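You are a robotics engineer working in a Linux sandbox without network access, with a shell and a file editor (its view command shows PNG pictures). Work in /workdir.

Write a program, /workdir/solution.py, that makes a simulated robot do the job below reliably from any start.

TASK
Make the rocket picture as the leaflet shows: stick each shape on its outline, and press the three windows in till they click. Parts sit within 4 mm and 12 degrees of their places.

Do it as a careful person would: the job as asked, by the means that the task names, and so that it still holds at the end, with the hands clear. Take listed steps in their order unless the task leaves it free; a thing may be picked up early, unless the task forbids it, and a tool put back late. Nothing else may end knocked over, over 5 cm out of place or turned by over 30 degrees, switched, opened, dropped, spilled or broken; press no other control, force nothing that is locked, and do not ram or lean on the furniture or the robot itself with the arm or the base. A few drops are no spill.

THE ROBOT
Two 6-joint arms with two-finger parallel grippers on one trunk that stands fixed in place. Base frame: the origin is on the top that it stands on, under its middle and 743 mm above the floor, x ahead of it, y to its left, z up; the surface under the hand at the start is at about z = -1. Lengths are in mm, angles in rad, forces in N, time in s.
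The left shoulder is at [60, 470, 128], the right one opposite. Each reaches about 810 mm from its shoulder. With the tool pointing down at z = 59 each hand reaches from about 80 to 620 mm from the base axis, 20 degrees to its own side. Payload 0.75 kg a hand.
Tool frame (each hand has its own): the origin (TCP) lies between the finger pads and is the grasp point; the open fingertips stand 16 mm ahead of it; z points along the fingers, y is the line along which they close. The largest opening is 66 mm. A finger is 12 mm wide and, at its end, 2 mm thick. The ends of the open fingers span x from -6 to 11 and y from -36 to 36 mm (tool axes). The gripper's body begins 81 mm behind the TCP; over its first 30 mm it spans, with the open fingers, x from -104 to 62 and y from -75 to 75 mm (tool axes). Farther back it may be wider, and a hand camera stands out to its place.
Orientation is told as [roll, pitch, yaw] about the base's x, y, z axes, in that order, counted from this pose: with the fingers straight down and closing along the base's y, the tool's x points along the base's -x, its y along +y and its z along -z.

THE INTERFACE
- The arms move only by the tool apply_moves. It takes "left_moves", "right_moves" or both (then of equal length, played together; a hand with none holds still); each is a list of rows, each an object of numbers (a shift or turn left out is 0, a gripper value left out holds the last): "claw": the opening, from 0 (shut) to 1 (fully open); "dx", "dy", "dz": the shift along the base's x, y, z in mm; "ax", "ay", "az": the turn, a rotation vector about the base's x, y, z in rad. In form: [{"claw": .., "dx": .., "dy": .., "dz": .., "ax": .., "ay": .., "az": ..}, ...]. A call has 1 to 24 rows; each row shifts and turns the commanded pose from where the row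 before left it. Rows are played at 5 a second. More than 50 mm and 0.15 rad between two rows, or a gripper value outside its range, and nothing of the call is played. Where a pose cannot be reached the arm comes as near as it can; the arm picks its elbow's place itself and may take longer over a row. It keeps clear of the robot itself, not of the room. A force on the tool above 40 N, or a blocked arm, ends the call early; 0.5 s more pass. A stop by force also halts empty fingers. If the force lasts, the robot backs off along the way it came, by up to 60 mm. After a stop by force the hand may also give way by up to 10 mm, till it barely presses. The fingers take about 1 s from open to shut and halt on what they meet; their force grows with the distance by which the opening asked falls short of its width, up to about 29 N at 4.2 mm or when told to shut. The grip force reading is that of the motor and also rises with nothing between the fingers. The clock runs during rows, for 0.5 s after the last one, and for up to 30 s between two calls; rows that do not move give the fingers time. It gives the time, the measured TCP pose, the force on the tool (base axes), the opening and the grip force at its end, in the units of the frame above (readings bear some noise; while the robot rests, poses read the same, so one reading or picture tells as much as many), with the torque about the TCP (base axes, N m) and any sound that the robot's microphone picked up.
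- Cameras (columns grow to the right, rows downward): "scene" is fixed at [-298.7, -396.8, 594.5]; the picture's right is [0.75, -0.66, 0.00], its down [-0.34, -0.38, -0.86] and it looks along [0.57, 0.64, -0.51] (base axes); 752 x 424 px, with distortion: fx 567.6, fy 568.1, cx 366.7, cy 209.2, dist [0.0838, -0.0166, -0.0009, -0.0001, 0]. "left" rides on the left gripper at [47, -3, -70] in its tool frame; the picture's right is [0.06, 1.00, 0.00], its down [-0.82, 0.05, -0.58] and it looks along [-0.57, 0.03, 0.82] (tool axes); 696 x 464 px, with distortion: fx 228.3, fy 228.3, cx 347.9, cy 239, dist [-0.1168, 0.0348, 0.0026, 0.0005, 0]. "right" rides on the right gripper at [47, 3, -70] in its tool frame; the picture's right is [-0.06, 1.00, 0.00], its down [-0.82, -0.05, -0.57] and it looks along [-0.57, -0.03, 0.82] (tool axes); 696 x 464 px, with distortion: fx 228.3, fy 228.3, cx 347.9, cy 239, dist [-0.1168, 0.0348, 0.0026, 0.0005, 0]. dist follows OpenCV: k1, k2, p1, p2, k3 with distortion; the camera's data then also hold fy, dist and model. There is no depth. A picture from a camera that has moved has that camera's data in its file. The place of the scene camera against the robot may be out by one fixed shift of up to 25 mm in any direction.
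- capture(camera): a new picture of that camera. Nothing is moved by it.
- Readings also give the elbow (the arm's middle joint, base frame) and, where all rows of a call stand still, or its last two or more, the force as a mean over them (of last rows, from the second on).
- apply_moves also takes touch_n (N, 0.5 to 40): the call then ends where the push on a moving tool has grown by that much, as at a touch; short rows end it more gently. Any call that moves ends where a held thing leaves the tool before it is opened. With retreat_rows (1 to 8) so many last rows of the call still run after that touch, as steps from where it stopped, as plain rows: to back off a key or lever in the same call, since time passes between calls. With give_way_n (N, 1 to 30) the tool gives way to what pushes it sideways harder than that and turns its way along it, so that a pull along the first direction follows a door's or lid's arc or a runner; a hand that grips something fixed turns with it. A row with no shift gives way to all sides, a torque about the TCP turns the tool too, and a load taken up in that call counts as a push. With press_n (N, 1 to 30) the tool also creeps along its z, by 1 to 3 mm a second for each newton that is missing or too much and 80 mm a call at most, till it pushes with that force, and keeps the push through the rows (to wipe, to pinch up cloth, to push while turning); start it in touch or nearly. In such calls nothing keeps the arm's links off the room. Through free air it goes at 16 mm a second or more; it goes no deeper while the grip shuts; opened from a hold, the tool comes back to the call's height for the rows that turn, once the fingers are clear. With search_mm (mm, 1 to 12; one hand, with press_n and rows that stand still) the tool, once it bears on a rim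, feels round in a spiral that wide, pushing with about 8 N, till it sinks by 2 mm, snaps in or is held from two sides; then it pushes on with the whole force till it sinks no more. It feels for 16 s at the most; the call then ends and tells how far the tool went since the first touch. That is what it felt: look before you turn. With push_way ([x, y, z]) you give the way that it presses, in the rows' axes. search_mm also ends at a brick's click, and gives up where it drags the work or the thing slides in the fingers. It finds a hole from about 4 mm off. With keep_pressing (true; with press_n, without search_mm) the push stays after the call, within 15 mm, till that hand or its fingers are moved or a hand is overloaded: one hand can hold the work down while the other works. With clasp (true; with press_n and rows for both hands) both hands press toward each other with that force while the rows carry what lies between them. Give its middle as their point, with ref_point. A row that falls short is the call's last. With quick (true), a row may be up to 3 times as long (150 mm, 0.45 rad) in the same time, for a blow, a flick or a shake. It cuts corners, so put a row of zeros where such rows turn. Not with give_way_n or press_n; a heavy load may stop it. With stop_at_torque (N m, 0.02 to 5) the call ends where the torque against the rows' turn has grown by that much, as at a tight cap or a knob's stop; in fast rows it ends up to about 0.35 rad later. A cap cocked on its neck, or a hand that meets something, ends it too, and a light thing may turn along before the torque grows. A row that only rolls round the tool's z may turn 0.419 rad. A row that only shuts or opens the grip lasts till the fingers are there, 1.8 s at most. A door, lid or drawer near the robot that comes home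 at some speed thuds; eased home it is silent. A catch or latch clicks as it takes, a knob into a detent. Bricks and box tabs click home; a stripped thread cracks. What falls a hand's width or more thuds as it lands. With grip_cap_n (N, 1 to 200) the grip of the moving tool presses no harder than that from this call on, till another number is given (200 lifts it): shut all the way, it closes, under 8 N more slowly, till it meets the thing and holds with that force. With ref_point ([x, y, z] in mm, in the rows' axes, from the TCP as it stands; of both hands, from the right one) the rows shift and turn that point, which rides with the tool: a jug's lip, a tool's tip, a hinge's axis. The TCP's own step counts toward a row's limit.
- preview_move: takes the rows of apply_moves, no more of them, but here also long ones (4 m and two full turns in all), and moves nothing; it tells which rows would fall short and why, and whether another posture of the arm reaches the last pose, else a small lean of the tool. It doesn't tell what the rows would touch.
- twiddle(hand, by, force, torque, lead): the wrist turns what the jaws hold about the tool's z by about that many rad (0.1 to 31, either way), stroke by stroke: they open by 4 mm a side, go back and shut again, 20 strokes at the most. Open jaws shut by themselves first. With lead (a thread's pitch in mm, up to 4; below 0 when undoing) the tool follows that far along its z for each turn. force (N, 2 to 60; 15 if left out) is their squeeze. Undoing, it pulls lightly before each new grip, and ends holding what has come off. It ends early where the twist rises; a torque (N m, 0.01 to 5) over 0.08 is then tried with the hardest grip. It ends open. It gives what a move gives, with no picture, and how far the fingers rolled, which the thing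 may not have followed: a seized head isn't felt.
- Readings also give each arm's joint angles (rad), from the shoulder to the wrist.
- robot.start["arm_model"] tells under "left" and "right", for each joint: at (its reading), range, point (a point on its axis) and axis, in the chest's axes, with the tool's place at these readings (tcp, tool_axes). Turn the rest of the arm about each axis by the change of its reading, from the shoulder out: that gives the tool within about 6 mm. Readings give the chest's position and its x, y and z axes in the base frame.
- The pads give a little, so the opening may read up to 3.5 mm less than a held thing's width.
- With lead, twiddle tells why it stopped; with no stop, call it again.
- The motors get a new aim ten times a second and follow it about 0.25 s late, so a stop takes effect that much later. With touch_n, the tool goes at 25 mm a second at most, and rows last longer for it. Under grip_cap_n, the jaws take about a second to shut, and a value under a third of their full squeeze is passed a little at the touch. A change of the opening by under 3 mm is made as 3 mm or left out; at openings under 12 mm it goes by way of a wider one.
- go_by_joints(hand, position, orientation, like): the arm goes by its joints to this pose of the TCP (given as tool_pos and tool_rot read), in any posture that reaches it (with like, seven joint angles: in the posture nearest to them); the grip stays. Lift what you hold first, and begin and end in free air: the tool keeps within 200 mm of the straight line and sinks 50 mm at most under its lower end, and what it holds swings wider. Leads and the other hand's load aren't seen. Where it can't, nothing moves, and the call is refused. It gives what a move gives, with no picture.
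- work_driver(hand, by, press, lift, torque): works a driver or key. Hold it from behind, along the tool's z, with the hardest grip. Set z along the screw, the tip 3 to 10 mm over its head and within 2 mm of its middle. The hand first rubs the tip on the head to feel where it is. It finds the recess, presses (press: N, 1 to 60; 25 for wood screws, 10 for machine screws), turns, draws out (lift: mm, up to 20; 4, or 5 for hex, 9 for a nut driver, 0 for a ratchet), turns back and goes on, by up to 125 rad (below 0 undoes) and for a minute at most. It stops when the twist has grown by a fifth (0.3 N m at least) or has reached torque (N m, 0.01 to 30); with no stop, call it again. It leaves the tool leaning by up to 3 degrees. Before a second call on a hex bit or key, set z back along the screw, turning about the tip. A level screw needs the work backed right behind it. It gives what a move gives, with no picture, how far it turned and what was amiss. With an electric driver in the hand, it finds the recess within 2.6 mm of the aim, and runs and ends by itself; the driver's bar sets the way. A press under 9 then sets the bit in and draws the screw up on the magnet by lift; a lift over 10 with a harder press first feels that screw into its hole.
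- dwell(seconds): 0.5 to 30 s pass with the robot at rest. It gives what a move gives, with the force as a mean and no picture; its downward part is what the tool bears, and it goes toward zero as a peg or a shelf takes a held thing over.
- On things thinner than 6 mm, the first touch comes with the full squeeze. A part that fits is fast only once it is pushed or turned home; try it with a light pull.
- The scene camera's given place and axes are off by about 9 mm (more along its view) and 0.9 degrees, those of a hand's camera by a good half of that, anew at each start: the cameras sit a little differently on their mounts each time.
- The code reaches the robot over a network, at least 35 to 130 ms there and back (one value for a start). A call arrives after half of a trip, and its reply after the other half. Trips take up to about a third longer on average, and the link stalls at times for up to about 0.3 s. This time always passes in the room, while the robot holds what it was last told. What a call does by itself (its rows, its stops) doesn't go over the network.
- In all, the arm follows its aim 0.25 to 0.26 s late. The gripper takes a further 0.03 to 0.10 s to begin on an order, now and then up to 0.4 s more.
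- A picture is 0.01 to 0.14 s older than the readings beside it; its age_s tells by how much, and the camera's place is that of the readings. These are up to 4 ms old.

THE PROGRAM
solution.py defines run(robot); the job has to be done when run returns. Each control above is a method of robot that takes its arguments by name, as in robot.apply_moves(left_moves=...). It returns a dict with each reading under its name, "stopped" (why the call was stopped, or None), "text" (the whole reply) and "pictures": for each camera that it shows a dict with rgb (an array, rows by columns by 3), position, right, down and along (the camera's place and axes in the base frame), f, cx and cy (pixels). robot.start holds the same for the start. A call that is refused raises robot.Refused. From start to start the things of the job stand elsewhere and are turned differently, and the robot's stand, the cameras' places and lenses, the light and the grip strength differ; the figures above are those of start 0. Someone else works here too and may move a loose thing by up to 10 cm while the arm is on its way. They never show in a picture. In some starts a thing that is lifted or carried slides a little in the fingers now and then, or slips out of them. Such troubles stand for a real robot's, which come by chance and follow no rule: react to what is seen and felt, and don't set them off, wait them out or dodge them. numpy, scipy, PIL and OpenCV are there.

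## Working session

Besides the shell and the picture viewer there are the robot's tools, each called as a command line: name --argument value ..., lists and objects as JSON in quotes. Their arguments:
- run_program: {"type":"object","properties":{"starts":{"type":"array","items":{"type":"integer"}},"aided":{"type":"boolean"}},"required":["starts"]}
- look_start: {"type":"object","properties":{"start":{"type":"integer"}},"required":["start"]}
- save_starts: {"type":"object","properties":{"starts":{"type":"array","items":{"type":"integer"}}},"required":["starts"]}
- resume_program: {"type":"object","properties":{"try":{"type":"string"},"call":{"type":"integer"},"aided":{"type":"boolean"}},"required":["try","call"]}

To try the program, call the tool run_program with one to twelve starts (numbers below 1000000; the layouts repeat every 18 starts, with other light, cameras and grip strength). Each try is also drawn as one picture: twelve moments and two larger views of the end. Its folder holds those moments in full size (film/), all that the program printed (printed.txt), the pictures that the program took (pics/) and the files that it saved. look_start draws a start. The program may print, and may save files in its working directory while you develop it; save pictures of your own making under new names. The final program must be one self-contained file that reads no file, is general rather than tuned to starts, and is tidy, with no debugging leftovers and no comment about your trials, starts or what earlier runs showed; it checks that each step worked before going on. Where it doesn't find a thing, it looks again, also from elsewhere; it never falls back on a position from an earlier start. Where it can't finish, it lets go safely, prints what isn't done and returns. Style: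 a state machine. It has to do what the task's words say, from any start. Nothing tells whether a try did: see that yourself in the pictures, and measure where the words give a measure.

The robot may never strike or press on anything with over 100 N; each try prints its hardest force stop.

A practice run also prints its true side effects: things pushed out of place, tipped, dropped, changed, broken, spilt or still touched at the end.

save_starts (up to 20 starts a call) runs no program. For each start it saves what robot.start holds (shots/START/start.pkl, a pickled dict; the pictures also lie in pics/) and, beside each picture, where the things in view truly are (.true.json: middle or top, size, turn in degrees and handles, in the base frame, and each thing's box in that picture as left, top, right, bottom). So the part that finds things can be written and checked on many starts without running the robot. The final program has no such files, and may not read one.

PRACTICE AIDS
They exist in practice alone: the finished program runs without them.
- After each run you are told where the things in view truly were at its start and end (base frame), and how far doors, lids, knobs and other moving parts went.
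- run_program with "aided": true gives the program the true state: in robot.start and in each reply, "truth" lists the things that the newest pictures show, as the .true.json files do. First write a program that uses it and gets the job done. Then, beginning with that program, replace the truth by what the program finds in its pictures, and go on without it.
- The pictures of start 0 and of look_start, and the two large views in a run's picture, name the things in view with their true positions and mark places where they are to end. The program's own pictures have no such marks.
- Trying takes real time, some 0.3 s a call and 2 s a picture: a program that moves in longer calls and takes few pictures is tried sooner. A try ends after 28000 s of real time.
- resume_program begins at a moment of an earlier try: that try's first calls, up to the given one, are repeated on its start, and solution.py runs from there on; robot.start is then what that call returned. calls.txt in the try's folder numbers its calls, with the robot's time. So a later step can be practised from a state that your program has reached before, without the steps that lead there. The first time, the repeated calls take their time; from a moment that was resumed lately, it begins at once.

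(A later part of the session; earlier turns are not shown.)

```bash
cd /workdir && cat src/6_plan.py src/5_scene.py
```

```text
# ---------------------------------------------------------------------------------------------- planning

HOVER = shift(z=38)
CRUISE_HEIGHT = 46.0
ROLL_ANGLE, STAND_ANGLE, PEEL_ANGLE = 1.2, 1.4, 0.28
PICK_MARGIN, RELEASE_MARGIN = 4.5, 2.0
HAND_OUTLINE = np.array([[-110, -30], [-35, -77], [35, -77], [68, -28], [68, 28], [35, 77], [-35, 77], [-110, 30]])
HAND_POINTS = np.vstack([lifted(np.vstack([HAND_OUTLINE, along_polygon(HAND_OUTLINE, 30)[0]]), z) for z in (-78, -135)]
                        + [lifted(ring([50], 10), -200), [[62, -20, -58], [62, 20, -58]]])


def finger_points(opening):
    """Points on the outside of both fingers, in the tool's frame."""
    return np.array([[x, side * (opening / 2 + y), 16 - back]
                     for back in (0, 3, 6, 12, 25, 45, 70) for side in (1, -1)
                     for x in (-1.5 - 0.36 * back, 3.3, 8.1 + 0.21 * back) for y in (0.1 * back, 2.3 + 0.42 * back)])


OPEN_FINGERS = finger_points(FULL_OPENING)


def grips(kind, lift):
    """The poses of the tool in a part's frame, that much above its holds, each with the width held and a cost."""
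    for rank, hold in enumerate(kind.holds):
        for yaw in (np.pi / 2, -np.pi / 2)[:1 + kind.symmetry % 2]:
            for pitch in (0, 0.2, -0.2, 0.4, -0.4, 0.6, -0.6):
                tips = shift(*hold.point) @ shift(z=lift + 3 * abs(pitch)) @ turn(x=-hold.lean)
                grip = tips @ turn(z=hold.angle + yaw) @ turn(y=pitch) @ DOWN @ inv(FINGERTIPS)
                slanting_view = 3 * max(-pitch, 0) + 0.3 * max(-inv(grip)[0, 3], 0)
                slanting_hand = (60 if kind is WINDOW else 25) * pitch ** 2
                yield grip, hold.width, 3 * (rank > 0) + 3 * lift + slanting_hand + slanting_view


def leans(kind):
    """The ways in which a part may tip as the fingers close. A narrow one lets the hand lean."""
    angles = (0, 0.2, -0.2) if kind is FLAME else (0,)
    return [shift(z=abs(angle) * kind.inner_radius) @ turn(y=angle) for angle in angles]


def shortage(margin, least, ample):
    """A cost that is nil for an ample margin, rises to 10 at the least one, and is endless below that."""
    return np.inf if margin < least else 10 * (max(ample - margin, 0) / (ample - least)) ** 2


@dataclass
class Plan:
    """Which arm holds a part how, and where it puts it down."""
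    cost: float
    arm: Arm = None
    grip: np.ndarray = None
    width: float = 0.0
    source: np.ndarray = None
    lean: np.ndarray = None
    goal: np.ndarray = None
    final: bool = True

    def tool_at_source(self):
        return self.source @ self.lean @ self.grip

    def tool_at_goal(self):
        return self.goal @ self.grip


def cheapest(plans):
    return min(plans, key=lambda plan: plan.cost, default=Plan(np.inf))


class Planner:
    """Chooses arms, grips, views and ways that are in easy reach and clear of the scene."""

    def __init__(self, scene, arms):
        self.scene, self.arms = scene, arms
        self.tried = []

    def note(self, plan):
        """Makes the poses of a plan dearer, so that another is chosen should it fail."""
        self.tried += [(plan.arm, plan.tool_at_source()), (plan.arm, plan.tool_at_goal())]

    def shun(self, arm, tool):
        """Makes a pose much dearer that the hand did not get to."""
        self.tried += [(arm, tool)] * 3

    def arm_clearance(self, arm, joints):
        tool, points, _ = arm.chain(joints)
        hand = carry(tool, HAND_POINTS)
        gaps = self.scene.clearance(np.vstack([np.linspace(points[2], points[3], 6), hand]))
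        return min(gaps[:6].min() - 40, gaps[6:].min(), hand[:, 2].min() - self.scene.floor - 8)

    def posture_cost(self, arm, tool):
        """How awkward a pose is: stretched out, near a joint's stop, leaning back, near a thing, or tried in vain."""
        joints = arm.inverse(tool)
        leeway = min(*(joints - JOINT_RANGES[0]), *(JOINT_RANGES[1] - joints))
        cost = (shortage(joints[2], 0.2, 0.7) + shortage(leeway, 0.08, 0.3)
                + shortage(arm.upper * np.cos(joints[1]), -140, -40) + 0.1 * joints[5] ** 2)
        if cost == np.inf:
            return cost
        repeats = sum(other is arm and norm(step_between(pose, tool) / np.repeat([25, 0.15], 3)) < 1
                      for other, pose in self.tried)
        return cost + 0.6 * repeats ** 4 + shortage(self.arm_clearance(arm, joints), 5, 35)

    def opening_cost(self, tool):
        """How near to a thing the fully open fingers come."""
        return shortage(self.scene.clearance(carry(tool, OPEN_FINGERS)).min(), 0, 10)

    def cost(self, arm, tool, part, width, margin):
        """How awkward it is to have the hand at a part, with the fingers that far off it, and above it."""
        cost = (self.posture_cost(arm, tool) + self.posture_cost(arm, HOVER @ tool)) / 2
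        if cost == np.inf:
            return cost
        fingers = carry(tool, np.vstack([finger_points(width + gap) for gap in (0, 2 * margin)]))
        return (cost + shortage(self.scene.clearance(fingers).min(), -2, 12) + self.opening_cost(HOVER @ tool)
                + shortage(self.scene.room(fingers, part), -2, 4) + shortage(-abs(tool[2, 1]), -0.31, 0))

    def best_twin(self, arm, part, pose, grip, width, margin):
        """The cost and the pose of the best of the like poses of a part."""
        options = [(self.cost(arm, pose @ twin @ grip, part, width, margin), pose @ twin) for twin in part.kind.twins]
        return min(options, key=lambda option: option[0])

    def picks(self, part, pose):
        """The ways to take a part, best first. Where there is no easy one, the fingers may also stay higher."""
        plans = []
        for lift in (0, 2.5):
            ways = product(self.arms, grips(part.kind, lift), leans(part.kind))
            for arm, (grip, width, grip_cost), lean in ways:
                cost, source = self.best_twin(arm, part, pose, lean @ grip, width, PICK_MARGIN)
                plans.append(Plan(cost + grip_cost, arm, grip, width, source, lean))
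            if cheapest(plans).cost < 9:
                break
        return sorted(plans, key=lambda plan: plan.cost)

    def transfer(self, part, picks, goal):
        """The best of the picks for bringing the part to the goal."""
        best = Plan(np.inf)
        for pick in picks:
            if pick.cost >= best.cost:
                break
            cost, twin = self.best_twin(pick.arm, part, goal, pick.grip, pick.width, RELEASE_MARGIN)
            best = cheapest([best, replace(pick, cost=pick.cost + cost, goal=twin)])
        return best

    def spots(self, part, side, turns):
        """Some free places for a part, toward one side of the table (-1 to 1), each turned in that many ways."""
        middle = shift(230, 60 * side)
        return [spot @ turn(z=2 * np.pi * k / turns)
                for spot in sorted(self.scene.free_spots(part), key=lambda each: apart(each, middle))[:9:3]
                for k in range(turns)]

    def stops(self, part, picks):
        """Plans that lay the part on a free spot."""
        spots = self.spots(part, picks[0].arm.sign, 4 if part.kind.symmetry < 5 else 1)
        return [replace(self.transfer(part, picks, spot), final=False) for spot in spots]

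    def put_aside(self, part):
        return cheapest(self.stops(part, self.picks(part, part.pose)))

    def put_back(self, part, plan):
        """For a part that is held: back to where it lay or, if it is no longer bound for the board, to a free spot."""
        back = replace(plan, cost=1000, goal=plan.source @ plan.lean, final=False)
        return back if plan.final else cheapest([back] + self.stops(part, [replace(plan, cost=0)]))

    def plan(self, part, goal):
        """Straight to the goal if that goes well, else to a free spot from which the part can be taken on."""
        picks = self.picks(part, part.pose)
        plans = [self.transfer(part, picks, goal)]
        if plans[0].cost > picks[0].cost + 14:
            for first in self.stops(part, picks):
                if first.cost + 8 < cheapest(plans).cost:
                    first.cost += 8 + self.transfer(part, self.picks(part, first.goal), goal).cost
                    plans.append(first)
        return cheapest(plans)

    def roll(self, part):
        """Sets a part that lies wrong down on one edge, tipped so far that it settles on its next face.

        If it cannot be taken for that where it lies, it is first brought to a free spot.
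        """
        kind, picks = part.kind, self.picks(part, part.pose)
        tipped = turn(x=ROLL_ANGLE if kind.upright is FLAME else STAND_ANGLE) @ turn(z=-kind.holds[0].angle)
        height = -carry(tipped, lifted(kind.outline))[:, 2].min()
        tipped = shift(0, 1.7 * height, height) @ tipped
        plans = [self.transfer(part, picks, spot @ tipped) for spot in self.spots(part, picks[0].arm.sign, 8)]
        plans = [replace(plan, final=False) for plan in plans if plan.cost < np.inf]
        if kind.upright is not FLAME:
            for plan in plans:
                plan.cost += self.cost(plan.arm, self.toppling(plan.tool_at_goal())[-2], part, FULL_OPENING, 0)
        return cheapest(plans) if cheapest(plans).cost < np.inf else cheapest(self.stops(part, picks))

    def toppling(self, tool):
        """Poses that swing a leaning hand to behind the part that it has stood up, and a last one that tips it over."""
        way, angle = np.r_[-tool[:2, 2] / norm(tool[:2, 2]), 0.2], -STAND_ANGLE * np.sign(tool[2, 0])
        behind = [0, 0, self.scene.floor + 17 - fingertips(tool)[2]] - 20 * way
        poses = [shift(*behind * share) @ tool @ FINGERTIPS @ turn(y=angle * share) @ inv(FINGERTIPS)
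                 for share in np.linspace(0, 1, 8)]
        return poses + [shift(*38 * way) @ poses[-1]]

    def peeling(self, arm, kind, held):
        """The pose of the tool that tips a held part over its edge at one finger, so that its glue lets go."""
        foot = carry(held, lifted(kind.outline))
        options = []
        for _, y, z in foot[[foot[:, 1].argmin(), foot[:, 1].argmax()]]:
            options.append(arm.pose() @ shift(0, y, z) @ turn(x=PEEL_ANGLE * np.sign(y)) @ shift(0, -y, -z))
        return min(options, key=lambda tool: self.posture_cost(arm, tool) + self.posture_cost(arm, HOVER @ tool))

    def beside(self, arm, tool, part):
        """A pose shifted level from this one that gives a second line of sight to the part, as steep as may be."""
        def cost(pose):
            corners = carry(inv(pose) @ part.pose, lifted(part.kind.outline * (1 + 8 / part.kind.radius), 10))
            return (self.posture_cost(arm, pose) + self.opening_cost(pose) + apart(pose @ arm.mount, part.pose) / 10
                    + 60 * np.mean(~arm.picture.shows(carry(arm.picture.tool, corners))))

        return min((shift(*way, 8) @ tool for way in ring([58], 16)), key=cost)

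    def best_pose(self, options):
        """The arm and the pose of the tool that go best together, of poses that each come with a cost."""
        return min(((self.posture_cost(arm, tool) + extra + (apart(arm.pose(), arm.home) < 20), arm, tool)
                    for tool, extra in options for arm in self.arms), key=lambda option: option[0])

    def overhead(self, place, height):
        """An arm and a pose with the camera as straight above the place as it gets."""
        mount = shift(*-self.arms[0].drawn_mount[:3, 3] * [1, 0, 1])
        return self.best_pose([(shift(*place[:3, 3]) @ turn(z=yaw) @ turn(x=roll, y=lean) @ shift(z=height)
                                @ turn(y=0.2) @ DOWN @ mount, 40 * np.hypot(roll, lean))
                               for yaw in np.arange(-3, 3.1, 0.5)
                               for roll, lean in ((0, 0), (0.25, 0), (-0.25, 0), (0, -0.25), (0, -0.5))])[1:]

    def pressing(self, place):
        """An arm and a pose with the fingertips on the place, as upright as they get."""
        point = shift(*place[:3, 3])
        return self.best_pose([(point @ turn(z=yaw) @ turn(x=roll) @ DOWN @ inv(FINGERTIPS), 30 * abs(roll))
                               for yaw in np.arange(-3, 3.1, 0.5) for roll in (0, 0.2, -0.2, 0.4, -0.4)])[1:]

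    @staticmethod
    def leg(arm, start, end, load):
        """Joint angles on the way between two poses, on which the lowest point of the load arcs upward."""
        def bottom(tool):
            return carry(tool, load)[:, 2].min()

        first, last = arm.inverse(start), arm.inverse(end)
        count = int(max(norm(end[:3, 3] - start[:3, 3]) / 28, abs(last - first).max() / 0.1)) + 1
        sweep = norm((carry(end, load) - carry(start, load))[:, :2], axis=1).max()
        way = []
        for share in np.arange(1, count + 1) / count:
            pose = arm.forward(first + (last - first) * share)
            straight = bottom(start) + (bottom(end) - bottom(start)) * share
            least = max(straight, min(straight + 0.5 * sweep * min(share, 1 - share), CRUISE_HEIGHT))
            way.append(arm.inverse(shift(z=max(least - bottom(pose), 0)) @ pose))
        return way

    def route(self, arm, goal, cargo=np.empty((0, 3))):
        """Joint angles along a free way to the goal: the direct one, or else a higher one nearer to the arm.

        cargo holds the corners of a held part, in the tool's frame.
        """
        start, options = arm.pose(), []
        load = np.vstack([OPEN_FINGERS[::5], cargo])

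        def margin(joints):
            return min(self.arm_clearance(arm, joints), self.scene.clearance(carry(arm.forward(joints), load)).min())

        needed = min(20, margin(arm.joints()) - 2, margin(arm.inverse(goal)) - 2)
        hub = arm.inverse(shift(270, 170 * arm.sign, 130) @ DOWN)
        hub[5] = (arm.joints()[5] + arm.inverse(goal)[5]) / 2
        up, over = (shift(z=max(0, 105 - pose[2, 3])) @ pose for pose in (start, goal))
        for stops in ([], [up, over], [up, arm.forward(hub), over]):
            way = [joints for a, b in zip([start] + stops, stops + [goal]) for joints in self.leg(arm, a, b, load)]
            options.append((min(map(margin, way)), way))
            if options[-1][0] >= needed:
                break
        return max(options, key=lambda option: option[0])[1]


# ------------------------------------------------------------------------------------------------- scene

LEAFLET_GAP, LEAFLET_LEAN, LEAFLET_HEIGHT = 10.0, 0.46, 275.0
TRAY_HEIGHT, TILE_HEIGHT, TILE_INSET = 12.0, 52.0, 8.0
ASLANT = 0.3  # A part that seems to lean less than this is taken as level.


@dataclass(eq=False)
class Part:
    kind: Kind
    pose: np.ndarray
    score: float = 0.0


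class Scene:
    """What is on the table: the board, the parts, and the things to keep clear of."""

    def __init__(self, board, pictures, arms):
        self.board = board
        self.floor = board[2, 3] - BOARD_THICKNESS - MAT_THICKNESS / 2
        self.loose, self.stuck, self.windows = [], [], []
        grid = table_grid(self.floor, 3)
        plans = [picture.from_above(grid) for picture in pictures]
        off_board = (abs(carry(inv(board), grid.points)[..., :2]) > BOARD.max(0)).any(2)

        def patches(hues, width):
            votes = sum(np.where(coloured(rgb, hues, 0.2), 1, -1) * shown for rgb, shown in plans) * off_board
            mask = cv2.morphologyEx((votes > 0).astype(np.uint8), cv2.MORPH_CLOSE, np.ones((5, 5)))
            cv2.fillPoly(mask, cv2.findContours(mask, cv2.RETR_EXTERNAL, cv2.CHAIN_APPROX_SIMPLE)[0], 1)
            mask = cv2.morphologyEx(mask, cv2.MORPH_OPEN, np.ones((width, width)))
            return [grid.place(cv2.convexHull(contour)[:, 0])
                    for contour in cv2.findContours(mask, cv2.RETR_EXTERNAL, cv2.CHAIN_APPROX_SIMPLE)[0]]

        mat = np.vstack(patches(MAT_HUES, 7) or [carry(board, lifted(BOARD))[:, :2]])
        self.mat = cv2.boxPoints(cv2.minAreaRect(mat.astype(np.float32))).astype(float)
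        sides = np.roll(self.mat, 1, 0) - self.mat
        self.ahead = max(sides / norm(sides, axis=1, keepdims=True), key=lambda way: way[0])
        self.blocks = [(ring([54], 16), 0, 68), (ring([37], 16), 0, 105)]
        for arm in arms:
            self.blocks += [(ring([88], 16) + arm.shoulder[:2], 0, 180),
                            (ring([101], 16) + arm.shoulder[:2] + [8, 0], 0, 94),
                            (rectangle(400, 220) + arm.shoulder[:2] - [95, 0], 0, 14)]
        for tray in patches(WOOD_HUES, 23):
            self.blocks += [(tray, 0, TRAY_HEIGHT), (tray, TILE_INSET, TILE_HEIGHT)]

    def clearance(self, points):
        """How far each point is from the robot's mast and feet, the tray, and the leaflets behind the mat."""
        height = points[:, 2] - self.floor
        before = (self.mat @ self.ahead).max() + LEAFLET_GAP - points[:, :2] @ self.ahead
        gaps = [np.maximum(before * np.cos(LEAFLET_LEAN) + height * np.sin(LEAFLET_LEAN), height - LEAFLET_HEIGHT),
                np.hypot(points[:, 0] + 0.3 * (height - 70), points[:, 1]) - 27]
        gaps += [np.maximum(polygon_distance(polygon, points) + inset, height - top)
                 for polygon, inset, top in self.blocks]
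        return np.min(gaps, 0)

    def fitted(self):
        """The kind and pose of each part of the picture so far: the shapes on the board, the windows in the body."""
        shapes = [(part.kind, self.board @ part.pose) for part in self.stuck]
        return shapes + [(WINDOW, pose @ place) for kind, pose in shapes if kind is BODY for place in self.windows]

    def parts(self, without=None):
        """The kind and pose of each part, fitted or loose."""
        return self.fitted() + [(part.kind, part.pose) for part in self.loose if part is not without]

    def room(self, points, without):
        """The least level gap between these points and the board or the parts that reach up to them."""
        gap = 50.0
        for kind, pose in self.parts(without) + [(SLAB, self.board @ shift(z=-BOARD_THICKNESS))]:
            local = carry(inv(pose), points)
            near = (local[:, 2] < kind.height + 0.5) & (norm(local[:, :2], axis=1) < kind.radius + gap)
            if near.any():
                gap = min(gap, polygon_distance(kind.outline, local[near]).min())
        return gap

    def sightings(self, picture, grid, z, kinds):
        """The loose parts that a picture shows at about this height."""
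        return [Part(kind, pose, score) for kind, pose, score in find_parts(picture, grid, z, kinds, self.fitted())
                if self.clearance(pose[None, :3, 3] + [0, 0, 20])[0] > 2]

    def update(self, picture, place):
        """Takes over the poses of the loose parts that a picture shows round a place. Gives those parts."""
        grid = grid_round(place[:2, 3], 150, place[2, 3] + WINDOW.height, 1.5)
        seen = self.sightings(picture, grid, place[2, 3], {part.kind.upright for part in self.loose})
        pairs = [(part, new) for part in self.loose for new in seen if part.kind.upright is new.kind.upright
                 and apart(part.pose, new.pose) < (200 if new.score > 0.62 else 20)]
        matched = []
        for part, new in sorted(pairs, key=lambda pair: apart(pair[0].pose, pair[1].pose)):
            if part not in matched and all(apart(new.pose, other.pose) > 12 for other in matched):
                dbg("  seen", part.kind.name + (" SIDE" if new.kind is FLAME_ON_SIDE else " BACK" * (new.kind not in KINDS)), vector_of(inv(part.pose) @ new.pose) * [1, 1, 1, 57, 57, 57], round(new.score, 2))
                part.kind = part.kind if new.kind is WINDOW else new.kind  # A window looks the same either way up.
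                top = shift(z=new.kind.height)
                part.pose = new.pose if slant(new.pose) > ASLANT else levelled(new.pose @ top) @ inv(top)
                matched.append(part)
        return matched

    def take_stock(self, pictures, wanted):
        """Finds the loose parts anew: of each kind as many as are wanted, those on which most pictures agree."""
        grid = table_grid(self.floor + WINDOW.height, 2)
        seen = [part for picture in pictures for part in self.sightings(picture, grid, self.floor, set(wanted))]
        merged = []
        for part in sorted(seen, key=lambda each: -each.score):
            same = next((other for other in merged if apart(other.pose, part.pose) < 20), None)
            if same is None:
                merged.append(Part(part.kind, part.pose, part.score ** 4))
            elif same.kind.upright is part.kind.upright:
                same.score += part.score ** 4
        merged.sort(key=lambda part: -part.score)
        self.loose = [part for kind in KINDS
                      for part in [each for each in merged if each.kind.upright is kind][:wanted.count(kind)]]
        for part in self.loose:
            part.pose = shift(*part.pose[:2, 3], self.ground(part.pose, part)) @ turn(z=heading(part.pose))

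    def ground(self, pose, part):
        """The height of what a part rests on at this place: a stuck part, the body, the board, the mat or the table."""
        place = pose[None, :3, 3]
        for kind, other in self.fitted() + [each for each in self.parts(part) if each[0] is BODY]:
            if polygon_distance(kind.outline, carry(inv(other), place))[0] < min(part.kind.inner_radius - 5, 7):
                return other[2, 3] + kind.height
        if polygon_distance(BOARD, carry(inv(self.board), place))[0] < 0:
            return self.board[2, 3]
        return self.floor - MAT_THICKNESS / 2 * np.clip(polygon_distance(self.mat, place)[0] / 10 - 1, -1, 1)

    def on_board(self, part):
        return self.ground(part.pose, part) > self.board[2, 3] - 1

    def lying_on(self, kind, pose):
        """The loose parts that lie where a part of this kind is to go."""
        spots = carry(pose, lifted(np.vstack([along_polygon(kind.outline * size, 4)[0] for size in (0.3, 0.65, 1)])))
        return [part for part in self.loose if self.on_board(part)
                and polygon_distance(part.kind.outline, carry(inv(part.pose), spots)).min() < 3]

    def neighbours(self, part):
        """The loose parts that lie so near to this one that they may be in the fingers' way."""
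        rim = carry(part.pose, lifted(along_polygon(part.kind.outline, 4)[0]))
        return [other for other in self.loose if other is not part
                and polygon_distance(other.kind.outline, carry(inv(other.pose), rim)).min() < 12]

    def free_spots(self, part):
        """Level places with room for a part and the fingers round it."""
        spots = []
        for x in range(120, 461, 20):
            for y in range(-300, 301, 20):
                point = np.array([[x, y, self.floor]])
                gap = min(self.room(point, part), self.clearance(point)[0],
                          abs(polygon_distance(self.mat, point)[0]) + 20)
                if gap > min(part.kind.radius, 32) + 12:
                    spots.append(shift(x, y, self.ground(shift(x, y), part)))
        return spots
```

```bash
cd /workdir && sed -n 1,290p src/7_job.py
```

```text
# ----------------------------------------------------------------------------------------------- the job

TRIES_PER_STEP, MOST_SURVEYS, MOST_MISHAPS = 16, 4, 20
GRIP_FORCE, STICK_FORCE, CLICK_FORCE = 22, 10, 31
PLACE_TOLERANCE, TURN_TOLERANCE = 4.0, np.radians(12)
NEAT, PASSABLE = 0.6, 0.82  # Errors as shares of the tolerance: what is asked at first, and what may stay in the end.
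SURE, LIKELY = 0.62, 0.5  # Shares of a part's edges that a picture shows where they belong.
BLOOM = 0.8  # Bright edges spread in a picture, so that a part looks this much nearer than it is.


class State(Enum):
    SURVEY = auto()
    CHOOSE = auto()
    SEARCH = auto()
    LOOK_ROUND = auto()
    FIND_BOARD = auto()
    INSPECT = auto()
    PICK = auto()
    LIFT = auto()
    CARRY = auto()
    PUT_BACK = auto()
    LAY_DOWN = auto()
    TIP_OVER = auto()
    STICK = auto()
    INSERT = auto()
    PRESS = auto()
    CHECK = auto()
    TICK_OFF = auto()
    RECOVER = auto()
    REVIEW = auto()
    WITHDRAW = auto()
    DONE = auto()


@dataclass(eq=False)
class Step:
    """One part to fit: a window's place is in the body's frame, any other in the board's."""
    kind: Kind
    place: np.ndarray
    tries: int = 0
    misses: int = 0
    part: Part = None

    def accepts(self, error, leniency=0):
        """Whether the part may stay. Each time that it may not, a little less is asked of it."""
        good = error <= np.interp(self.misses + leniency, (0, 4), (NEAT, PASSABLE))
        self.misses += not good
        return good


class Job:
    """The state machine. Each state is the method of its name and returns the next state."""

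    def __init__(self, robot):
        self.robot = robot
        self.arms = [Arm(robot, "left"), Arm(robot, "right")]
        self.steps = [Step(*outline) for outline in OUTLINES]
        self.steps[5:5] = [Step(WINDOW, shift(0, y, BODY.height - SOCKET_DEPTH)) for y in SOCKETS]
        self.scene = self.planner = self.step = self.part = self.plan = self.held = None
        self.surveys = self.mishaps = 0
        self.after_laying = State.CHOOSE

    def run(self):
        state = State.SURVEY
        while state is not State.DONE:
            dbg(state.name, self.step and self.step.kind.name)
            try:
                state = getattr(self, state.name.lower())()
            except (Blocked, self.robot.Refused) as reason:
                print(f"Stopped in {state.name}: {reason}")
                dbg("!! stopped", reason)
                self.mishaps += 1
                state = State.RECOVER if self.mishaps < MOST_MISHAPS + 6 else State.DONE
        if self.held is not None:
            with suppress(Blocked, self.robot.Refused):
                self.arm.set_fingers(FULL_OPENING)
        if self.wanted():
            print("Not done:", ", ".join(kind.name for kind in self.wanted()))

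    def look(self, arm):
        arm.picture = Picture(self.robot.capture(camera=arm.side)["pictures"][arm.side], arm)
        return arm.picture

    def travel(self, arm, goal, opening=None):
        """Brings one hand to a pose above the table, once the other is out of its way."""
        for other in self.arms:
            if other is not arm and apart(other.pose(), other.home) > 20:
                self.arm = other
                other.follow(self.planner.route(other, other.home), 45, FULL_OPENING)
        self.arm = arm
        if apart(arm.pose(), arm.home) < 20 and self.held is None:
            arm.anchor()
        cargo = [] if self.held is None else [carry(self.held, lifted(self.part.kind.outline))]
        try:
            arm.follow(self.planner.route(arm, goal, *cargo), 45, opening)
            dbg("  travel", step_between(arm.pose(), goal) * [1, 1, 1, 57, 57, 57])
            if norm(fingertips(arm.pose()) - fingertips(goal)) > 15:
                raise Blocked("the hand fell short")
        except Blocked:
            if self.held is None or arm.holds(self.plan.width):
                self.planner.shun(arm, goal)
            raise

    @staticmethod
    def table_views(arm, swing):
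        """Poses from which a hand sees its side of the table, shifted by the swing."""
        return [swing @ shift(x, y * arm.sign, z) @ turn(y=pitch) @ DOWN
                for x, y, z, pitch in ((380, 330, 240, -0.15), (270, 230, 240, 0), (150, 170, 220, 0.3))]

    @staticmethod
    def board_views(arm, board):
        """Poses from which a hand sees the board, each in another posture."""
        way = np.r_[board[:2, 3] - arm.shoulder[:2], 0]
        distance, bearing = norm(way), np.arctan2(way[1], way[0])
        for reach, height, yaw in ((470, 400, 0), (530, 330, bearing), (390, 350, bearing + 1.3 * arm.sign)):
            reach = min(reach, distance + 60)
            lean = min(0.8 * np.arctan2(distance - reach, height), 0.5)
            yield (shift(*(arm.shoulder + way * reach / distance)[:2], height)
                   @ turn(*np.cross(way / distance, [0, 0, lean])) @ turn(z=yaw) @ shift(z=-arm.hand) @ DOWN)

    def tour(self, arm, views):
        """Takes a picture from each of these poses, high above the table."""
        self.arm, pictures = arm, []
        for view in views:
            arm.follow([arm.inverse(view)], opening=FULL_OPENING)
            pictures.append(self.look(arm))
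        return pictures

    def wanted(self):
        return [step.kind for step in self.steps if step.part is None]

    def body(self):
        return next(part for part in self.scene.stuck if part.kind is BODY)

    def place_of(self, step):
        return self.scene.board @ (self.body().pose @ step.place if step.kind is WINDOW else step.place)

    def goal(self):
        """Where to aim the present part. Flames, body and nose are set a little apart, to leave the fingers room."""
        offset = {FLAME: -0.6, BODY: -1.2}.get(self.step.kind, 0.0)
        if self.step.kind is NOSE:
            offset = np.clip(self.body().pose[1, 3] - BODY_PLACE[1, 3] + 1.1, -0.8, 2)
        return self.place_of(self.step) @ shift(y=offset)

    def survey(self):
        """Looks over the table with each hand, calibrates the arms on the board, and finds the parts."""
        if self.surveys >= MOST_SURVEYS:
            return State.DONE
        swing = shift(-12 * self.surveys, 45 * np.sin(2 * self.surveys))
        self.surveys += 1
        for arm in self.arms:
            arm.anchor()
        self.arm = self.arms[1]
        self.arm.follow([self.arm.inverse(self.arm.home)])
        pictures, sightings = [], []

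        def sight_board(new):
            for picture in new:
                picture.refresh()
                pictures.append(picture)
                fit = search_board(picture, 0)
                if fit.count > 90 and fit.share > 0.6:
                    sightings.append((picture, inv(picture.camera) @ fit.pose, fit.information))

        for arm in self.arms:
            first = self.tour(arm, self.table_views(arm, swing))
            mount, share = fit_mount(first)
            dbg("mount", share)
            if share < 0.5 and self.surveys < MOST_SURVEYS:
                return State.SURVEY
            arm.mount = mount
            arm.gains = grey_gains(first)
            sight_board(first)
            board = sightings[-1][0].camera @ sightings[-1][1] if sightings else shift(330, 0)
            sight_board(self.tour(arm, [*self.board_views(arm, swing @ board), arm.home]))
        if any(sum(picture.arm is arm for picture, _, _ in sightings) < 2 for arm in self.arms):
            return State.SURVEY
        board, misfits = calibrate(self.arms, sightings)
        dbg("cal", misfits)
        if np.median(misfits) > 6:
            return State.SURVEY
        for picture in pictures:
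            picture.refresh()
        self.scene = Scene(board, pictures, self.arms)
        self.planner = Planner(self.scene, self.arms)
        self.scene.take_stock(pictures, self.wanted())
        dbg_cal(self)
        return State.CHOOSE

    def choose(self):
        """Plans the next step: clears its outline, turns a fallen part over, or brings a part to its place."""
        self.step = next((step for step in self.steps if step.part is None), None)
        if self.mishaps >= MOST_MISHAPS or self.step is not None and self.step.tries >= TRIES_PER_STEP:
            return State.WITHDRAW
        if self.step is None:
            return State.REVIEW
        self.step.tries += 1
        self.after_laying = State.CHOOSE
        self.arm.anchor()
        in_the_way = self.scene.lying_on(self.step.kind, self.goal())
        parts = in_the_way or [part for part in self.scene.loose if part.kind.upright is self.step.kind]
        if len(in_the_way) > 1 or any(part.kind.upright is not self.step.kind for part in in_the_way):
            plans = {part: self.planner.put_aside(part) for part in parts}
        else:
            plans = ({part: self.planner.plan(part, self.goal()) for part in parts if part.kind is self.step.kind}
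                     or {part: self.planner.roll(part) for part in parts})
        if cheapest(plans.values()).cost == np.inf:
            plans = {other: self.planner.put_aside(other) for part in parts for other in self.scene.neighbours(part)}
        dbg("  plans", [(round(float(plan.cost), 1), plan.final) for plan in plans.values()])
        if cheapest(plans.values()).cost == np.inf:
            return State.SEARCH
        self.part, self.plan = min(plans.items(), key=lambda item: item[1].cost)
        self.planner.note(self.plan)
        return State.INSPECT

    def search(self):
        """Looks over the whole table again, from other places than before."""
        pictures = []
        swing = shift(30 * np.sin(2 * self.step.tries), 60 * np.cos(2 * self.step.tries))
        for arm in self.arms:
            views = self.table_views(arm, swing)
            self.travel(arm, views[0], FULL_OPENING)
            pictures += self.tour(arm, [*views, *self.board_views(arm, swing @ self.scene.board), arm.home])
        self.scene.take_stock(pictures, self.wanted())
        return State.CHOOSE

    def sight_part(self, arm, view):
        """Looks for the chosen part from a pose. Gives the picture if it shows the part."""
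        self.travel(arm, view, FULL_OPENING)
        picture = self.look(arm)
        return picture if self.part in self.scene.update(picture, self.part.pose) else None

    def look_round(self):
        """Looks from higher up for a part that is not where it was."""
        for height in (220, 330):
            if self.sight_part(*self.planner.overhead(self.part.pose, height)):
                self.part.pose[2, 3] = self.scene.ground(self.part.pose, self.part)
                return State.CHOOSE
        return State.SEARCH

    def inspect(self):
        """Measures the part from two sides, where the lines of sight cross. The second view is above the grip."""
        part, kind, plan, rays = self.part, self.part.kind, self.plan, []
        hover = HOVER @ plan.tool_at_source()
        for view in (self.planner.beside(plan.arm, hover, part), hover):
            picture = self.sight_part(plan.arm, view)
            if picture is None:
                return State.FIND_BOARD
            if apart(part.pose, plan.source) > 12 or part.kind is not kind:
                return State.CHOOSE
            rays.append((picture.camera[:3, 3], carry(part.pose, np.array([0, 0, kind.height / 2]))))
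        (point, miss), (eye, by_size) = crossing(rays), rays[1]
        dbg("  crossing", point - by_size, round(miss, 2), round(point[2] - kind.height / 2 - self.scene.ground(part.pose, part), 1))
        if miss > 1 or norm(point - by_size) > 10:
            return State.CHOOSE
        found = shift(*((point - by_size) / 2 + BLOOM * (by_size - eye) / (eye - by_size)[2])) @ part.pose
        turns = [norm(step_between(plan.source, found @ twin)[3:]) for twin in kind.twins]
        part.pose = plan.source = found @ kind.twins[np.argmin(turns)]
        cost = self.planner.cost(plan.arm, plan.tool_at_source(), part, plan.width, PICK_MARGIN)
        return State.PICK if min(turns) < 0.3 and cost < np.inf else State.CHOOSE

    def pick(self):
        """Grips the part, and goes on only if the fingers have stopped at its width."""
        arm, plan = self.arm, self.plan
        opening = plan.width + 2 * PICK_MARGIN
        arm.set_fingers(opening)
        arm.descend(plan.tool_at_source(), 1.3 if self.part.kind.upright is NOSE else 2)
        arm.set_fingers(0, grip_cap_n=GRIP_FORCE)
        dbg("  grip", arm.read("opening"), arm.read("finger_force"), round(slant(self.plan.grip @ DOWN), 1))
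        if not arm.holds(plan.width):
            arm.set_fingers(opening)
            arm.rise(HOVER[2, 3])
            return State.CHOOSE
        self.held = inv(arm.pose()) @ plan.source @ plan.lean
        self.held[1, 3] = inv(plan.grip)[1, 3]
        return State.LIFT

    def lift(self):
        """Lifts the part. A shape on the board is peeled off first, or its glue might take the board along."""
        arm, kind = self.arm, self.part.kind
        if kind in SHAPES and self.scene.on_board(self.part):
            arm.follow([arm.inverse(self.planner.peeling(arm, kind, self.held))], 1.5)
        arm.rise(HOVER[2, 3])
        return State.CARRY

    def sight_held(self, picture):
        """Finds how the part lies between the fingers, where it may have slid."""
        def attempts(slides, spread):
            return [fit_part(picture, self.part.kind, picture.tool @ shift(x, 0, z) @ self.held, spread,
```

```bash
cd /workdir && sed -n 290,546p src/7_job.py
```

```text
            return [fit_part(picture, self.part.kind, picture.tool @ shift(x, 0, z) @ self.held, spread,
                             (6, 4, 3, 2, 2), shaded=True) for x, z in slides]

        fit = max(attempts([(0, 0), (2.5, 0), (-2.5, 0)], [2, 2, 0.2, 0.015, 0.015, 0.1]), key=Fit.merit)
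        if fit.share < 0.65:
            loose = attempts([(x, z) for x in (-7, -3.5, 0, 3.5, 7) for z in (0, 3)], [3, 3, 2, 0.1, 0.1, 0.2])
            dbg("  loose fit", round(fit.share, 2), max(each.share for each in loose))
            fit = max([fit] + loose, key=lambda each: each.share + 0.12 * (each is fit))
        dbg("  held", vector_of(inv(picture.tool @ self.held) @ fit.pose) * [1, 1, 1, 57, 57, 57], fit.count, round(fit.share, 2), picture.opening)
        if fit.share > LIKELY:
            self.held = inv(picture.tool) @ fit.pose
        return fit.share > LIKELY

    def sight_board(self, picture, guess=None):
        """Corrects the board's pose, most exactly under the hand."""
        guess = self.scene.board if guess is None else guess
        pivot = shift(*carry(inv(guess), picture.tool[:3, 3])[:2])
        others = [(kind, guess @ inv(self.scene.board) @ pose) for kind, pose in self.scene.fitted()]
        others += [(part.kind, picture.tool @ self.held if part is self.part and self.held is not None else part.pose)
                   for part in self.scene.loose]
        for reaches in ((9, 6, 4, 2, 2), (24, 16, 10, 6, 4, 2, 2)):
            fit = fit_pose(picture, lambda pose: board_marks(picture, pose), guess,
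                           [reaches[0] / 2, reaches[0] / 2, 2, 0.004, 0.004, reaches[0] / 400], reaches, pivot, others)
            dbg("  board", vector_of(inv(self.scene.board @ pivot) @ fit.pose @ pivot) * [1, 1, 1, 57, 57, 57], fit.count, round(fit.share, 2))
            if fit.share > 0.7 and fit.count > 18:
                self.scene.board = levelled(fit.pose @ pivot) @ inv(pivot)
                return True
        return False

    def find_board(self):
        """Where something is not as expected, first makes sure of the board, which may have been moved."""
        for height in (300, 360):
            picture = self.look_down_on(self.scene.board, height)
            board = self.scene.board
            guess, _ = match_shape(picture, SLAB, board[:2, 3], board[2, 3] - SLAB.height, 120)
            guess = max((guess @ twin @ shift(z=SLAB.height) for twin in SLAB.twins),
                        key=lambda pose: pose[0, :2] @ board[0, :2])
            if self.sight_board(picture) or self.sight_board(picture, guess):
                break
        return State.LOOK_ROUND if self.part in self.scene.loose else State.CHOOSE

    def sight_body(self, picture):
        """Corrects the pose of the body, most exactly at the hole that the window has to meet."""
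        body, place = self.body(), self.step.place
        others = [(kind, pose) for kind, pose in self.scene.parts(self.part) if kind is not BODY]
        for size, reaches in ((1, (4, 3, 2, 2)), (4, (12, 8, 4, 2, 2))):
            fit = fit_part(picture, BODY, self.scene.board @ body.pose, [size, size, 0.2, 0.004, 0.004, size / 100],
                           reaches, others + [(WINDOW, picture.tool @ self.held)], shaded=True)
            dbg("  body", vector_of(inv(self.scene.board @ body.pose) @ fit.pose) * [1, 1, 1, 57, 57, 57], fit.count, round(fit.share, 2))
            if fit.share > SURE:
                body.pose = inv(self.scene.board) @ levelled(fit.pose @ place) @ inv(place)
                return

    def put_back(self):
        """Brings a part that cannot be fitted now to where it can be laid down."""
        self.plan = self.planner.put_back(self.part, self.plan)
        self.planner.note(self.plan)
        self.travel(self.arm, HOVER @ self.plan.tool_at_goal())
        return State.LAY_DOWN

    def carry(self):
        """Brings the part above its goal, and measures both in one picture."""
        twin = inv(self.goal()) @ self.plan.goal
        self.travel(self.arm, shift(z=28) @ self.plan.tool_at_goal())
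        if not self.arm.holds(self.plan.width):
            return State.RECOVER
        picture = self.look(self.arm)
        seen = self.sight_held(picture)
        if not self.plan.final:
            return State.LAY_DOWN
        if not self.sight_board(picture):
            self.after_laying = State.FIND_BOARD
            return State.PUT_BACK
        if not seen:
            self.plan.final = False
            return State.PUT_BACK
        if self.part.kind is WINDOW:
            self.sight_body(picture)
        self.plan.goal = self.goal() @ twin
        return State.INSERT if self.part.kind is WINDOW else State.STICK

    def let_go(self):
        arm = self.arm
        arm.lower(0, 0)
        self.part.pose = levelled(arm.pose() @ self.held)
        self.held = None
        arm.set_fingers(self.plan.width + 2 * RELEASE_MARGIN)
        arm.rise(HOVER[2, 3])

    def lay_down(self):
        """Lays the part on the table, to be taken anew."""
        tool = self.plan.goal @ inv(self.held)
        self.arm.descend(shift(z=4) @ tool, 4)
        self.arm.touch_down(tool)
        if np.isclose(slant(self.plan.goal), STAND_ANGLE):
            return State.TIP_OVER
        self.let_go()
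        self.part.pose[2, 3] = self.scene.ground(self.part.pose, self.part)
        return self.after_laying if self.part.kind in KINDS else State.LOOK_ROUND

    def tip_over(self):
        """Lets go of a part that stands on its edge, and nudges it from behind so that it falls on its underside."""
        arm, part = self.arm, self.part
        arm.lower(0, 0)
        *swing, nudge = self.planner.toppling(arm.pose())
        part.kind, part.pose = part.kind.upright, shift(*fingertips(nudge)[:2], self.scene.floor)
        self.held = None
        arm.set_fingers(self.plan.width + 2 * PICK_MARGIN)
        arm.follow([arm.inverse(tool) for tool in swing], opening=FULL_OPENING)
        arm.set_fingers(0)
        arm.follow([arm.inverse(nudge)], 4)
        dbg("  regrip", fingertips(arm.pose()) - fingertips(nudge))
        arm.rise(HOVER[2, 3])
        return State.LOOK_ROUND

    def stick(self):
        """Sets a shape on its outline and presses it on."""
        arm, tool = self.arm, self.plan.goal @ inv(self.held)
        self.after_laying = State.SEARCH
        arm.descend(shift(z=4.5) @ tool, 3)
        arm.line_up(tool, 0.7)
        arm.touch_down(tool)
        if fingertips(arm.pose())[2] > fingertips(tool)[2] + 3.5:
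            raise Blocked("something lies on the outline")
        for force in (STICK_FORCE, 1.6 * STICK_FORCE):
            arm.lower(0, force)
            if arm.bearing() > 0.8 * STICK_FORCE:
                break
        dbg("  landed", fingertips(arm.pose()) - fingertips(tool))
        self.let_go()
        return State.CHECK

    def insert(self):
        """Sets a window loosely into its hole."""
        arm, tool = self.arm, self.plan.goal @ inv(self.held)
        arm.descend(shift(z=SOCKET_DEPTH + 3) @ tool, 2.5)
        arm.line_up(shift(z=SOCKET_DEPTH) @ tool, 0.3)
        for each in self.arms:
            each.sounds.clear()
        arm.touch_down(tool)
        dbg("  landed", fingertips(arm.pose()) - fingertips(tool))
        self.let_go()
        return State.CHECK

    def sight_placed(self, picture, step, guess, least_share):
        """Finds a step's part near its place. Gives its pose, and its error as a share of the tolerance."""
        kind, place = step.kind, self.place_of(step)
        others = [each for each in self.scene.fitted() if each[0] is WINDOW]

        def best_fit(guesses):
            return max((fit_part(picture, kind, pose, [3, 3, 0.3, 0.01, 0.01, 0.1], (6, 4, 2, 2), others, shaded, 0.5)
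                        for pose in guesses for shaded in (False, True)), key=lambda each: each.count)

        fit = best_fit([place, shift(z=place[2, 3] - guess[2, 3]) @ guess])
        if fit.share < SURE:
            fit = best_fit([fit.pose] + [place @ shift(*way) for way in ring([6], 6)])
        if fit.share < SURE:
            fit = fit_tilted(picture, kind, fit, others)
        error = inv(place @ shift(z=kind.height)) @ fit.pose @ shift(z=kind.height)
        twist = abs(wrapped(heading(error), 2 * np.pi / kind.symmetry)) * (kind is not WINDOW)
        distance = norm(error[:3, 3]) + twist * max(SOCKETS) * (kind is BODY)
        dbg("  placed", error[:3, 3], round(np.degrees(twist), 1), fit.count, round(fit.share, 2), round(slant(fit.pose), 2), kind.name)
        if fit.share < least_share or shows_glue(picture, kind, fit.pose) or not shows_colour(picture, kind, fit.pose):
            return guess, np.inf
        return levelled(fit.pose), max(distance / PLACE_TOLERANCE, max(twist, slant(error)) / TURN_TOLERANCE)

    def look_down_on(self, place, height):
        self.travel(*self.planner.overhead(place, height), FULL_OPENING)
        return self.look(self.arm)

    def check(self):
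        """Looks whether the part lies on its place; if not, it is taken up again."""
        self.arm.set_fingers(FULL_OPENING)
        for height, least_share in ((None, SURE), (170, LIKELY)):
            picture = self.look_down_on(self.goal(), height) if height else self.look(self.arm)
            board_seen = self.sight_board(picture)
            self.part.pose, error = self.sight_placed(picture, self.step, self.part.pose, least_share)
            if board_seen and error < np.inf:
                break
        else:
            return State.FIND_BOARD
        if not self.step.accepts(error):
            return State.CHOOSE
        return State.PRESS if self.part.kind is WINDOW else State.TICK_OFF

    def clicked(self):
        return any(word in sound for arm in self.arms for sound in arm.sounds for word in ("snap", "click"))

    def press(self):
        """Presses a window with the shut fingers, ever harder until it clicks. One that does not lies on its back."""
        arm, tool = self.planner.pressing(self.goal() @ shift(z=WINDOW.height))
        self.travel(arm, shift(z=30) @ tool, 0)
        arm.descend(shift(z=5) @ tool, 3)
        arm.line_up(tool, 1.5)
        arm.touch_down(tool)
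        for force in range(12, 55, 6):
            if self.clicked() or arm.bearing() > CLICK_FORCE:
                break
            arm.lower(0, force)
        arm.lower(0, 0)
        arm.rise(30)
        if self.clicked():
            return State.TICK_OFF
        self.part.kind = ON_BACK[WINDOW]
        return State.CHOOSE

    def tick_off(self):
        """Notes the part as fitted."""
        self.scene.loose.remove(self.part)
        self.step.part = Part(self.part.kind, inv(self.scene.board) @ self.part.pose)
        if self.part.kind is WINDOW:
            self.scene.windows.append(self.step.place)
        else:
            self.scene.stuck.append(self.step.part)
        self.planner.tried.clear()
        return State.CHOOSE

    def recover(self):
        """Backs off after a stop. A part that is still held is laid down; one that has fallen is looked for."""
        arm = self.arm
        arm.rise(20)
        arm.anchor()
        if self.scene is None:
            return State.SURVEY
        if self.held is None:
            return State.CHOOSE
        if arm.read("opening") > 5:
            return State.PUT_BACK
        self.part.pose = levelled(arm.pose() @ self.held)
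        self.part.pose[2, 3] = self.scene.ground(self.part.pose, self.part)
        self.held = None
        return State.FIND_BOARD

    def review(self):
        """Looks straight down on each shape of the finished picture. One that has shifted is done again."""
        for step in [step for step in self.steps if step.kind is not WINDOW]:
            picture = self.look_down_on(self.place_of(step), 180)
            if not self.sight_board(picture):
                self.mishaps += 1
                return State.FIND_BOARD
            pose, error = self.sight_placed(picture, step, self.scene.board @ step.part.pose, LIKELY)
            step.part.pose = inv(self.scene.board) @ pose
            if not step.accepts(error, leniency=2):
                self.scene.stuck.remove(step.part)
                self.scene.loose.append(Part(step.kind, pose))
                step.part = None
                return State.CHOOSE
        return State.WITHDRAW

    def withdraw(self):
        """Takes the hand clear of the work."""
        self.travel(self.arm, self.arm.home, FULL_OPENING)
        return State.DONE


def run(robot):
    Job(robot).run()
```

```bash
cd /workdir && diff src_v25/6_plan.py src/6_plan.py; diff src_v25/7_job.py src/7_job.py; diff src_v25/2_kit.py src/2_kit.py;  diff src_v25/3_vision.py src/3_vision.py; cat tmp/e40.py; cat tmp/q73.py; cat src/dev.py
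```

```text
179c179,180
<         tipped = shift(z=-carry(tipped, lifted(kind.outline))[:, 2].min()) @ tipped
---
>         height = -carry(tipped, lifted(kind.outline))[:, 2].min()
>         tipped = shift(0, 1.7 * height, height) @ tipped
184c185
<                 plan.cost += self.cost(plan.arm, self.swing(plan.tool_at_goal())[-1], part, plan.width, PICK_MARGIN)
---
>                 plan.cost += self.cost(plan.arm, self.toppling(plan.tool_at_goal())[-2], part, FULL_OPENING, 0)
187,190c188,192
<     def swing(self, tool):
<         """Poses that turn a leaning hand about its fingertips till it leans the other way, a little deeper."""
<         angle = -STAND_ANGLE * np.sign(tool[2, 0])
<         poses = [tool @ FINGERTIPS @ turn(y=angle * share) @ shift(z=5 * share) @ inv(FINGERTIPS)
---
>     def toppling(self, tool):
>         """Poses that swing a leaning hand to behind the part that it has stood up, and a last one that tips it over."""
>         way, angle = np.r_[-tool[:2, 2] / norm(tool[:2, 2]), 0.2], -STAND_ANGLE * np.sign(tool[2, 0])
>         behind = [0, 0, self.scene.floor + 17 - fingertips(tool)[2]] - 20 * way
>         poses = [shift(*behind * share) @ tool @ FINGERTIPS @ turn(y=angle * share) @ inv(FINGERTIPS)
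192c194
<         return [shift(z=max(self.scene.floor + 5.5 - fingertips(pose)[2], 0)) @ pose for pose in poses]
---
>         return poses + [shift(*38 * way) @ poses[-1]]
23c23
<     TURN_OVER = auto()
---
>     TIP_OVER = auto()
385c385
<             return State.TURN_OVER
---
>             return State.TIP_OVER
390,391c390,391
<     def turn_over(self):
<         """Takes a new grip on a part that stands on its edge, and swings it down on to its underside."""
---
>     def tip_over(self):
>         """Lets go of a part that stands on its edge, and nudges it from behind so that it falls on its underside."""
394c394,396
<         swing = self.planner.swing(arm.pose())
---
>         *swing, nudge = self.planner.toppling(arm.pose())
>         part.kind, part.pose = part.kind.upright, shift(*fingertips(nudge)[:2], self.scene.floor)
>         self.held = None
396c398
<         arm.follow([arm.inverse(tool) for tool in swing])
---
>         arm.follow([arm.inverse(tool) for tool in swing], opening=FULL_OPENING)
398,404c400,402
<         dbg("  regrip", arm.read("opening"), arm.read("finger_force"), fingertips(arm.pose()) - fingertips(swing[-1]))
<         if arm.holds(self.plan.width):
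<             arm.follow([arm.inverse(shift(z=3) @ tool) for tool in swing[::-1]])
<             arm.touch_down(shift(z=self.scene.floor + 7 - fingertips(swing[0])[2]) @ swing[0])
<             part.kind = part.kind.upright
<         self.let_go()
<         part.pose[2, 3] = self.scene.floor
---
>         arm.follow([arm.inverse(nudge)], 4)
>         dbg("  regrip", fingertips(arm.pose()) - fingertips(nudge))
>         arm.rise(HOVER[2, 3])

# every window, star and the nose is turned over and back
INVERT = set(); _sg = shows_glue; RES = []
def shows_glue(picture, kind, pose): return _sg(picture, kind, pose) != (kind in INVERT)
def _tilt(self, part):
    T = [t for t in self.robot.capture(camera=self.arm.side)['truth'] if t['name'][0] == part.kind.name.split()[-1][0]]
    t = min(T, key=lambda t: norm(np.array(t['centre'][:2]) - part.pose[:2, 3]), default=None)
    return t and t['tilt']
def _c(self):
    if not hasattr(self, 'todo'):
        self.todo = [(p, k) for p in self.scene.loose[::-1] if p.kind not in (BODY, FLAME) for k in (0, 1)]; self.cur = None
    self.step = self.steps[0]; self.after_laying = State.CHOOSE
    if self.cur and (self.cur[0].kind in KINDS or self.step.tries > 3 or self.cur[0] not in self.scene.loose):
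        RES.append(f"{self.cur[0].kind.name[:2]}{self.cur[1]}:{self.step.tries}t/{_tilt(self, self.cur[0])}"); dbg('RESULT', RES[-1]); self.cur = None
    if self.cur is None:
        if not self.todo:
            print(*RES); self.steps = []; return State.WITHDRAW
        p, k = self.cur = self.todo.pop(0); INVERT.clear(); self.step.tries = 0; self.planner.tried.clear()
        if k == 0 and p.kind.upright is not WINDOW: INVERT.add(p.kind.upright)
        p.kind = ON_BACK[p.kind.upright]
    self.step.tries += 1; self.arm.anchor()
    self.part = self.cur[0]; self.plan = self.planner.roll(self.part); dbg('  plan', self.plan.cost)
    if self.plan.cost == np.inf: return State.CHOOSE
    self.planner.note(self.plan)
    return State.INSPECT
Job.choose = _c
Job.search = lambda self: State.CHOOSE
import pickle, glob, re, sys, numpy as np
for d in sorted(glob.glob(f'runs/{sys.argv[1]}*')):
    L=pickle.load(open(d+'/log.pkl','rb')); D=open(d+'/dbg.txt').read().splitlines(); print(d); seq=[]
    for i,l in enumerate(D):
        m=re.match(r'\[(\d+)\] ([A-Z_]+) ',l)
        if 'RESULT' in l: print('   ',l,' '.join(seq)[:170]); seq=[]
        elif m: seq.append(m[2][:3])
        if m and m[2]=='TIP_OVER':
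            n=int(m[1]); side='left' if 'left_moves' in L[n]['kw'] else 'right'; p=np.array(L[n]['r'][side+'_tool_pos']); o=[]
            end=next(int(re.match(r'\[(\d+)',x)[1]) for x in D[i+1:] if re.match(r'\[(\d+)\] ([A-Z_]+) ',x))
            for e in L[n:end+1]:
                T=[t for t in e['r']['truth'] if t['name'][0] in 'wsn' and np.linalg.norm(np.array(t['centre'])-p)<45]; t=min(T,key=lambda t:np.linalg.norm(np.array(t['centre'])-p),default=dict(name='?',tilt='?',foot_top_z=[0]))
                o.append(f"{t['tilt']}/{t['foot_top_z'][0]:.0f}")
            print(n,t['name'][:4],' '.join(o),next((x[x.find('regrip'):] for x in D[i:i+4] if 'regrip' in x),''), 'F',max(np.linalg.norm(e['r'][side+'_wrist_force']) for e in L[n:end+1]).round())


# ---- dev wrapper
import pickle as _pk, threading as _th, os as _os, time as _tm, traceback as _tb
np.set_printoptions(precision=2, suppress=True, linewidth=200)
class _Rec:
    def __init__(s, robot):
        s._r = robot; s.start = robot.start; s.Refused = robot.Refused; s.n = 0
        s.log = [dict(n=0, call='start', kw={}, r=s._strip(robot.start))]
    def _strip(s, r):
        r = dict(r)
        r['pictures'] = {c: {k: v for k, v in p.items() if k != 'rgb'} for c, p in r.get('pictures', {}).items()}
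        return r
    def __getattr__(s, name):
        def f(**kw):
            r = getattr(s._r, name)(**kw); s.n += 1
            s.log.append(dict(n=s.n, call=name, kw=kw, r=s._strip(r)))
            ex = {k: v for k, v in r.items() if not k.startswith(('left_', 'right_', 'chest', 'left joints', 'right joints')) and k not in ('time', 'text', 'pictures', 'truth') and v}
            if ex: dbg('  >>', ex)
            for c, p in r.get('pictures', {}).items():
                p['n'] = s.n; s.log[-1]['png'] = cv2.imencode('.png', p['rgb'])[1]
            return r
        return f
_run = run
_f = None
def dbg(*a):
    print(f'[{REC.n}]', *a, file=_f, flush=True)
def dbg_cal(job):
    _pk.dump(dict({a.side: (a.mount, a.zero, a.gains) for a in job.arms}, board=job.scene.board), open('cal.pkl', 'wb'))
    dbg([(p.kind.name, p.pose[:2, 3].round().tolist(), round(float(p.score), 1)) for p in job.scene.loose])
def _judge(T):
    b = [t for t in T if 'board' in t[0]][0]; B = shift(*b[1:4]) @ turn(z=np.radians(b[4])); o = []; ok = 0
    for t in T:
        r = inv(B) @ shift(*t[1:4]) @ turn(z=np.radians(t[4])); c = t[0][0]; r = r @ shift(y={'s': -1.81, 'n': -7.75}.get(c, 0))
        G = {'r': [BODY_PLACE], 'n': [shift(y=85.5)], 'f': [p for _, p in OUTLINES[:4]], 's': [shift(*p) for p in STARS.values()], 'w': [shift(y=8 + y) for y in SOCKETS]}.get(c)
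        if not G: continue
        g = min(G, key=lambda g: apart(g, r)); e = apart(g, r); a = np.degrees(abs(wrapped(heading(r) - heading(g), 2 * np.pi / {'r': 2, 'n': 3, 's': 5, 'w': 1e6}.get(c, 1))))
        good = e < 4 and a < 12 and (13 <= r[2, 3] <= 15.1 if c == 'w' else 6 <= r[2, 3] <= 8); ok += good
        o.append(f"{c}{e:.1f}/{(r[2, 3] if c == 'w' else a):.0f}{'' if good else '!!'}")
    return f'JUDGE {ok}/13 ' + ' '.join(o)
def run(robot):
    global REC, _f
    import _thread
    for sec, fn in ((LIMIT, _thread.interrupt_main), (LIMIT + 60, lambda: _os._exit(1))):
        t = _th.Timer(sec, fn); t.daemon = True; t.start()
    REC = _Rec(robot); _f = open('dbg.txt', 'w'); t0 = _tm.time()
    try: _run(REC)
    except BaseException: print(_tb.format_exc()[-900:])
    finally:
        if 'truth' in robot.start:
            T = robot.capture(camera='scene')['truth']; _pk.dump(T, open('end.pkl', 'wb')); print(_judge([(t['name'], *t['centre'], t['yaw']) for t in T]))
        dbg('real', round(_tm.time() - t0), 'cpu', round(_tm.process_time())); _pk.dump(REC.log, open('log.pkl', 'wb'))
LIMIT = globals().get('LIMIT', 2400)
```

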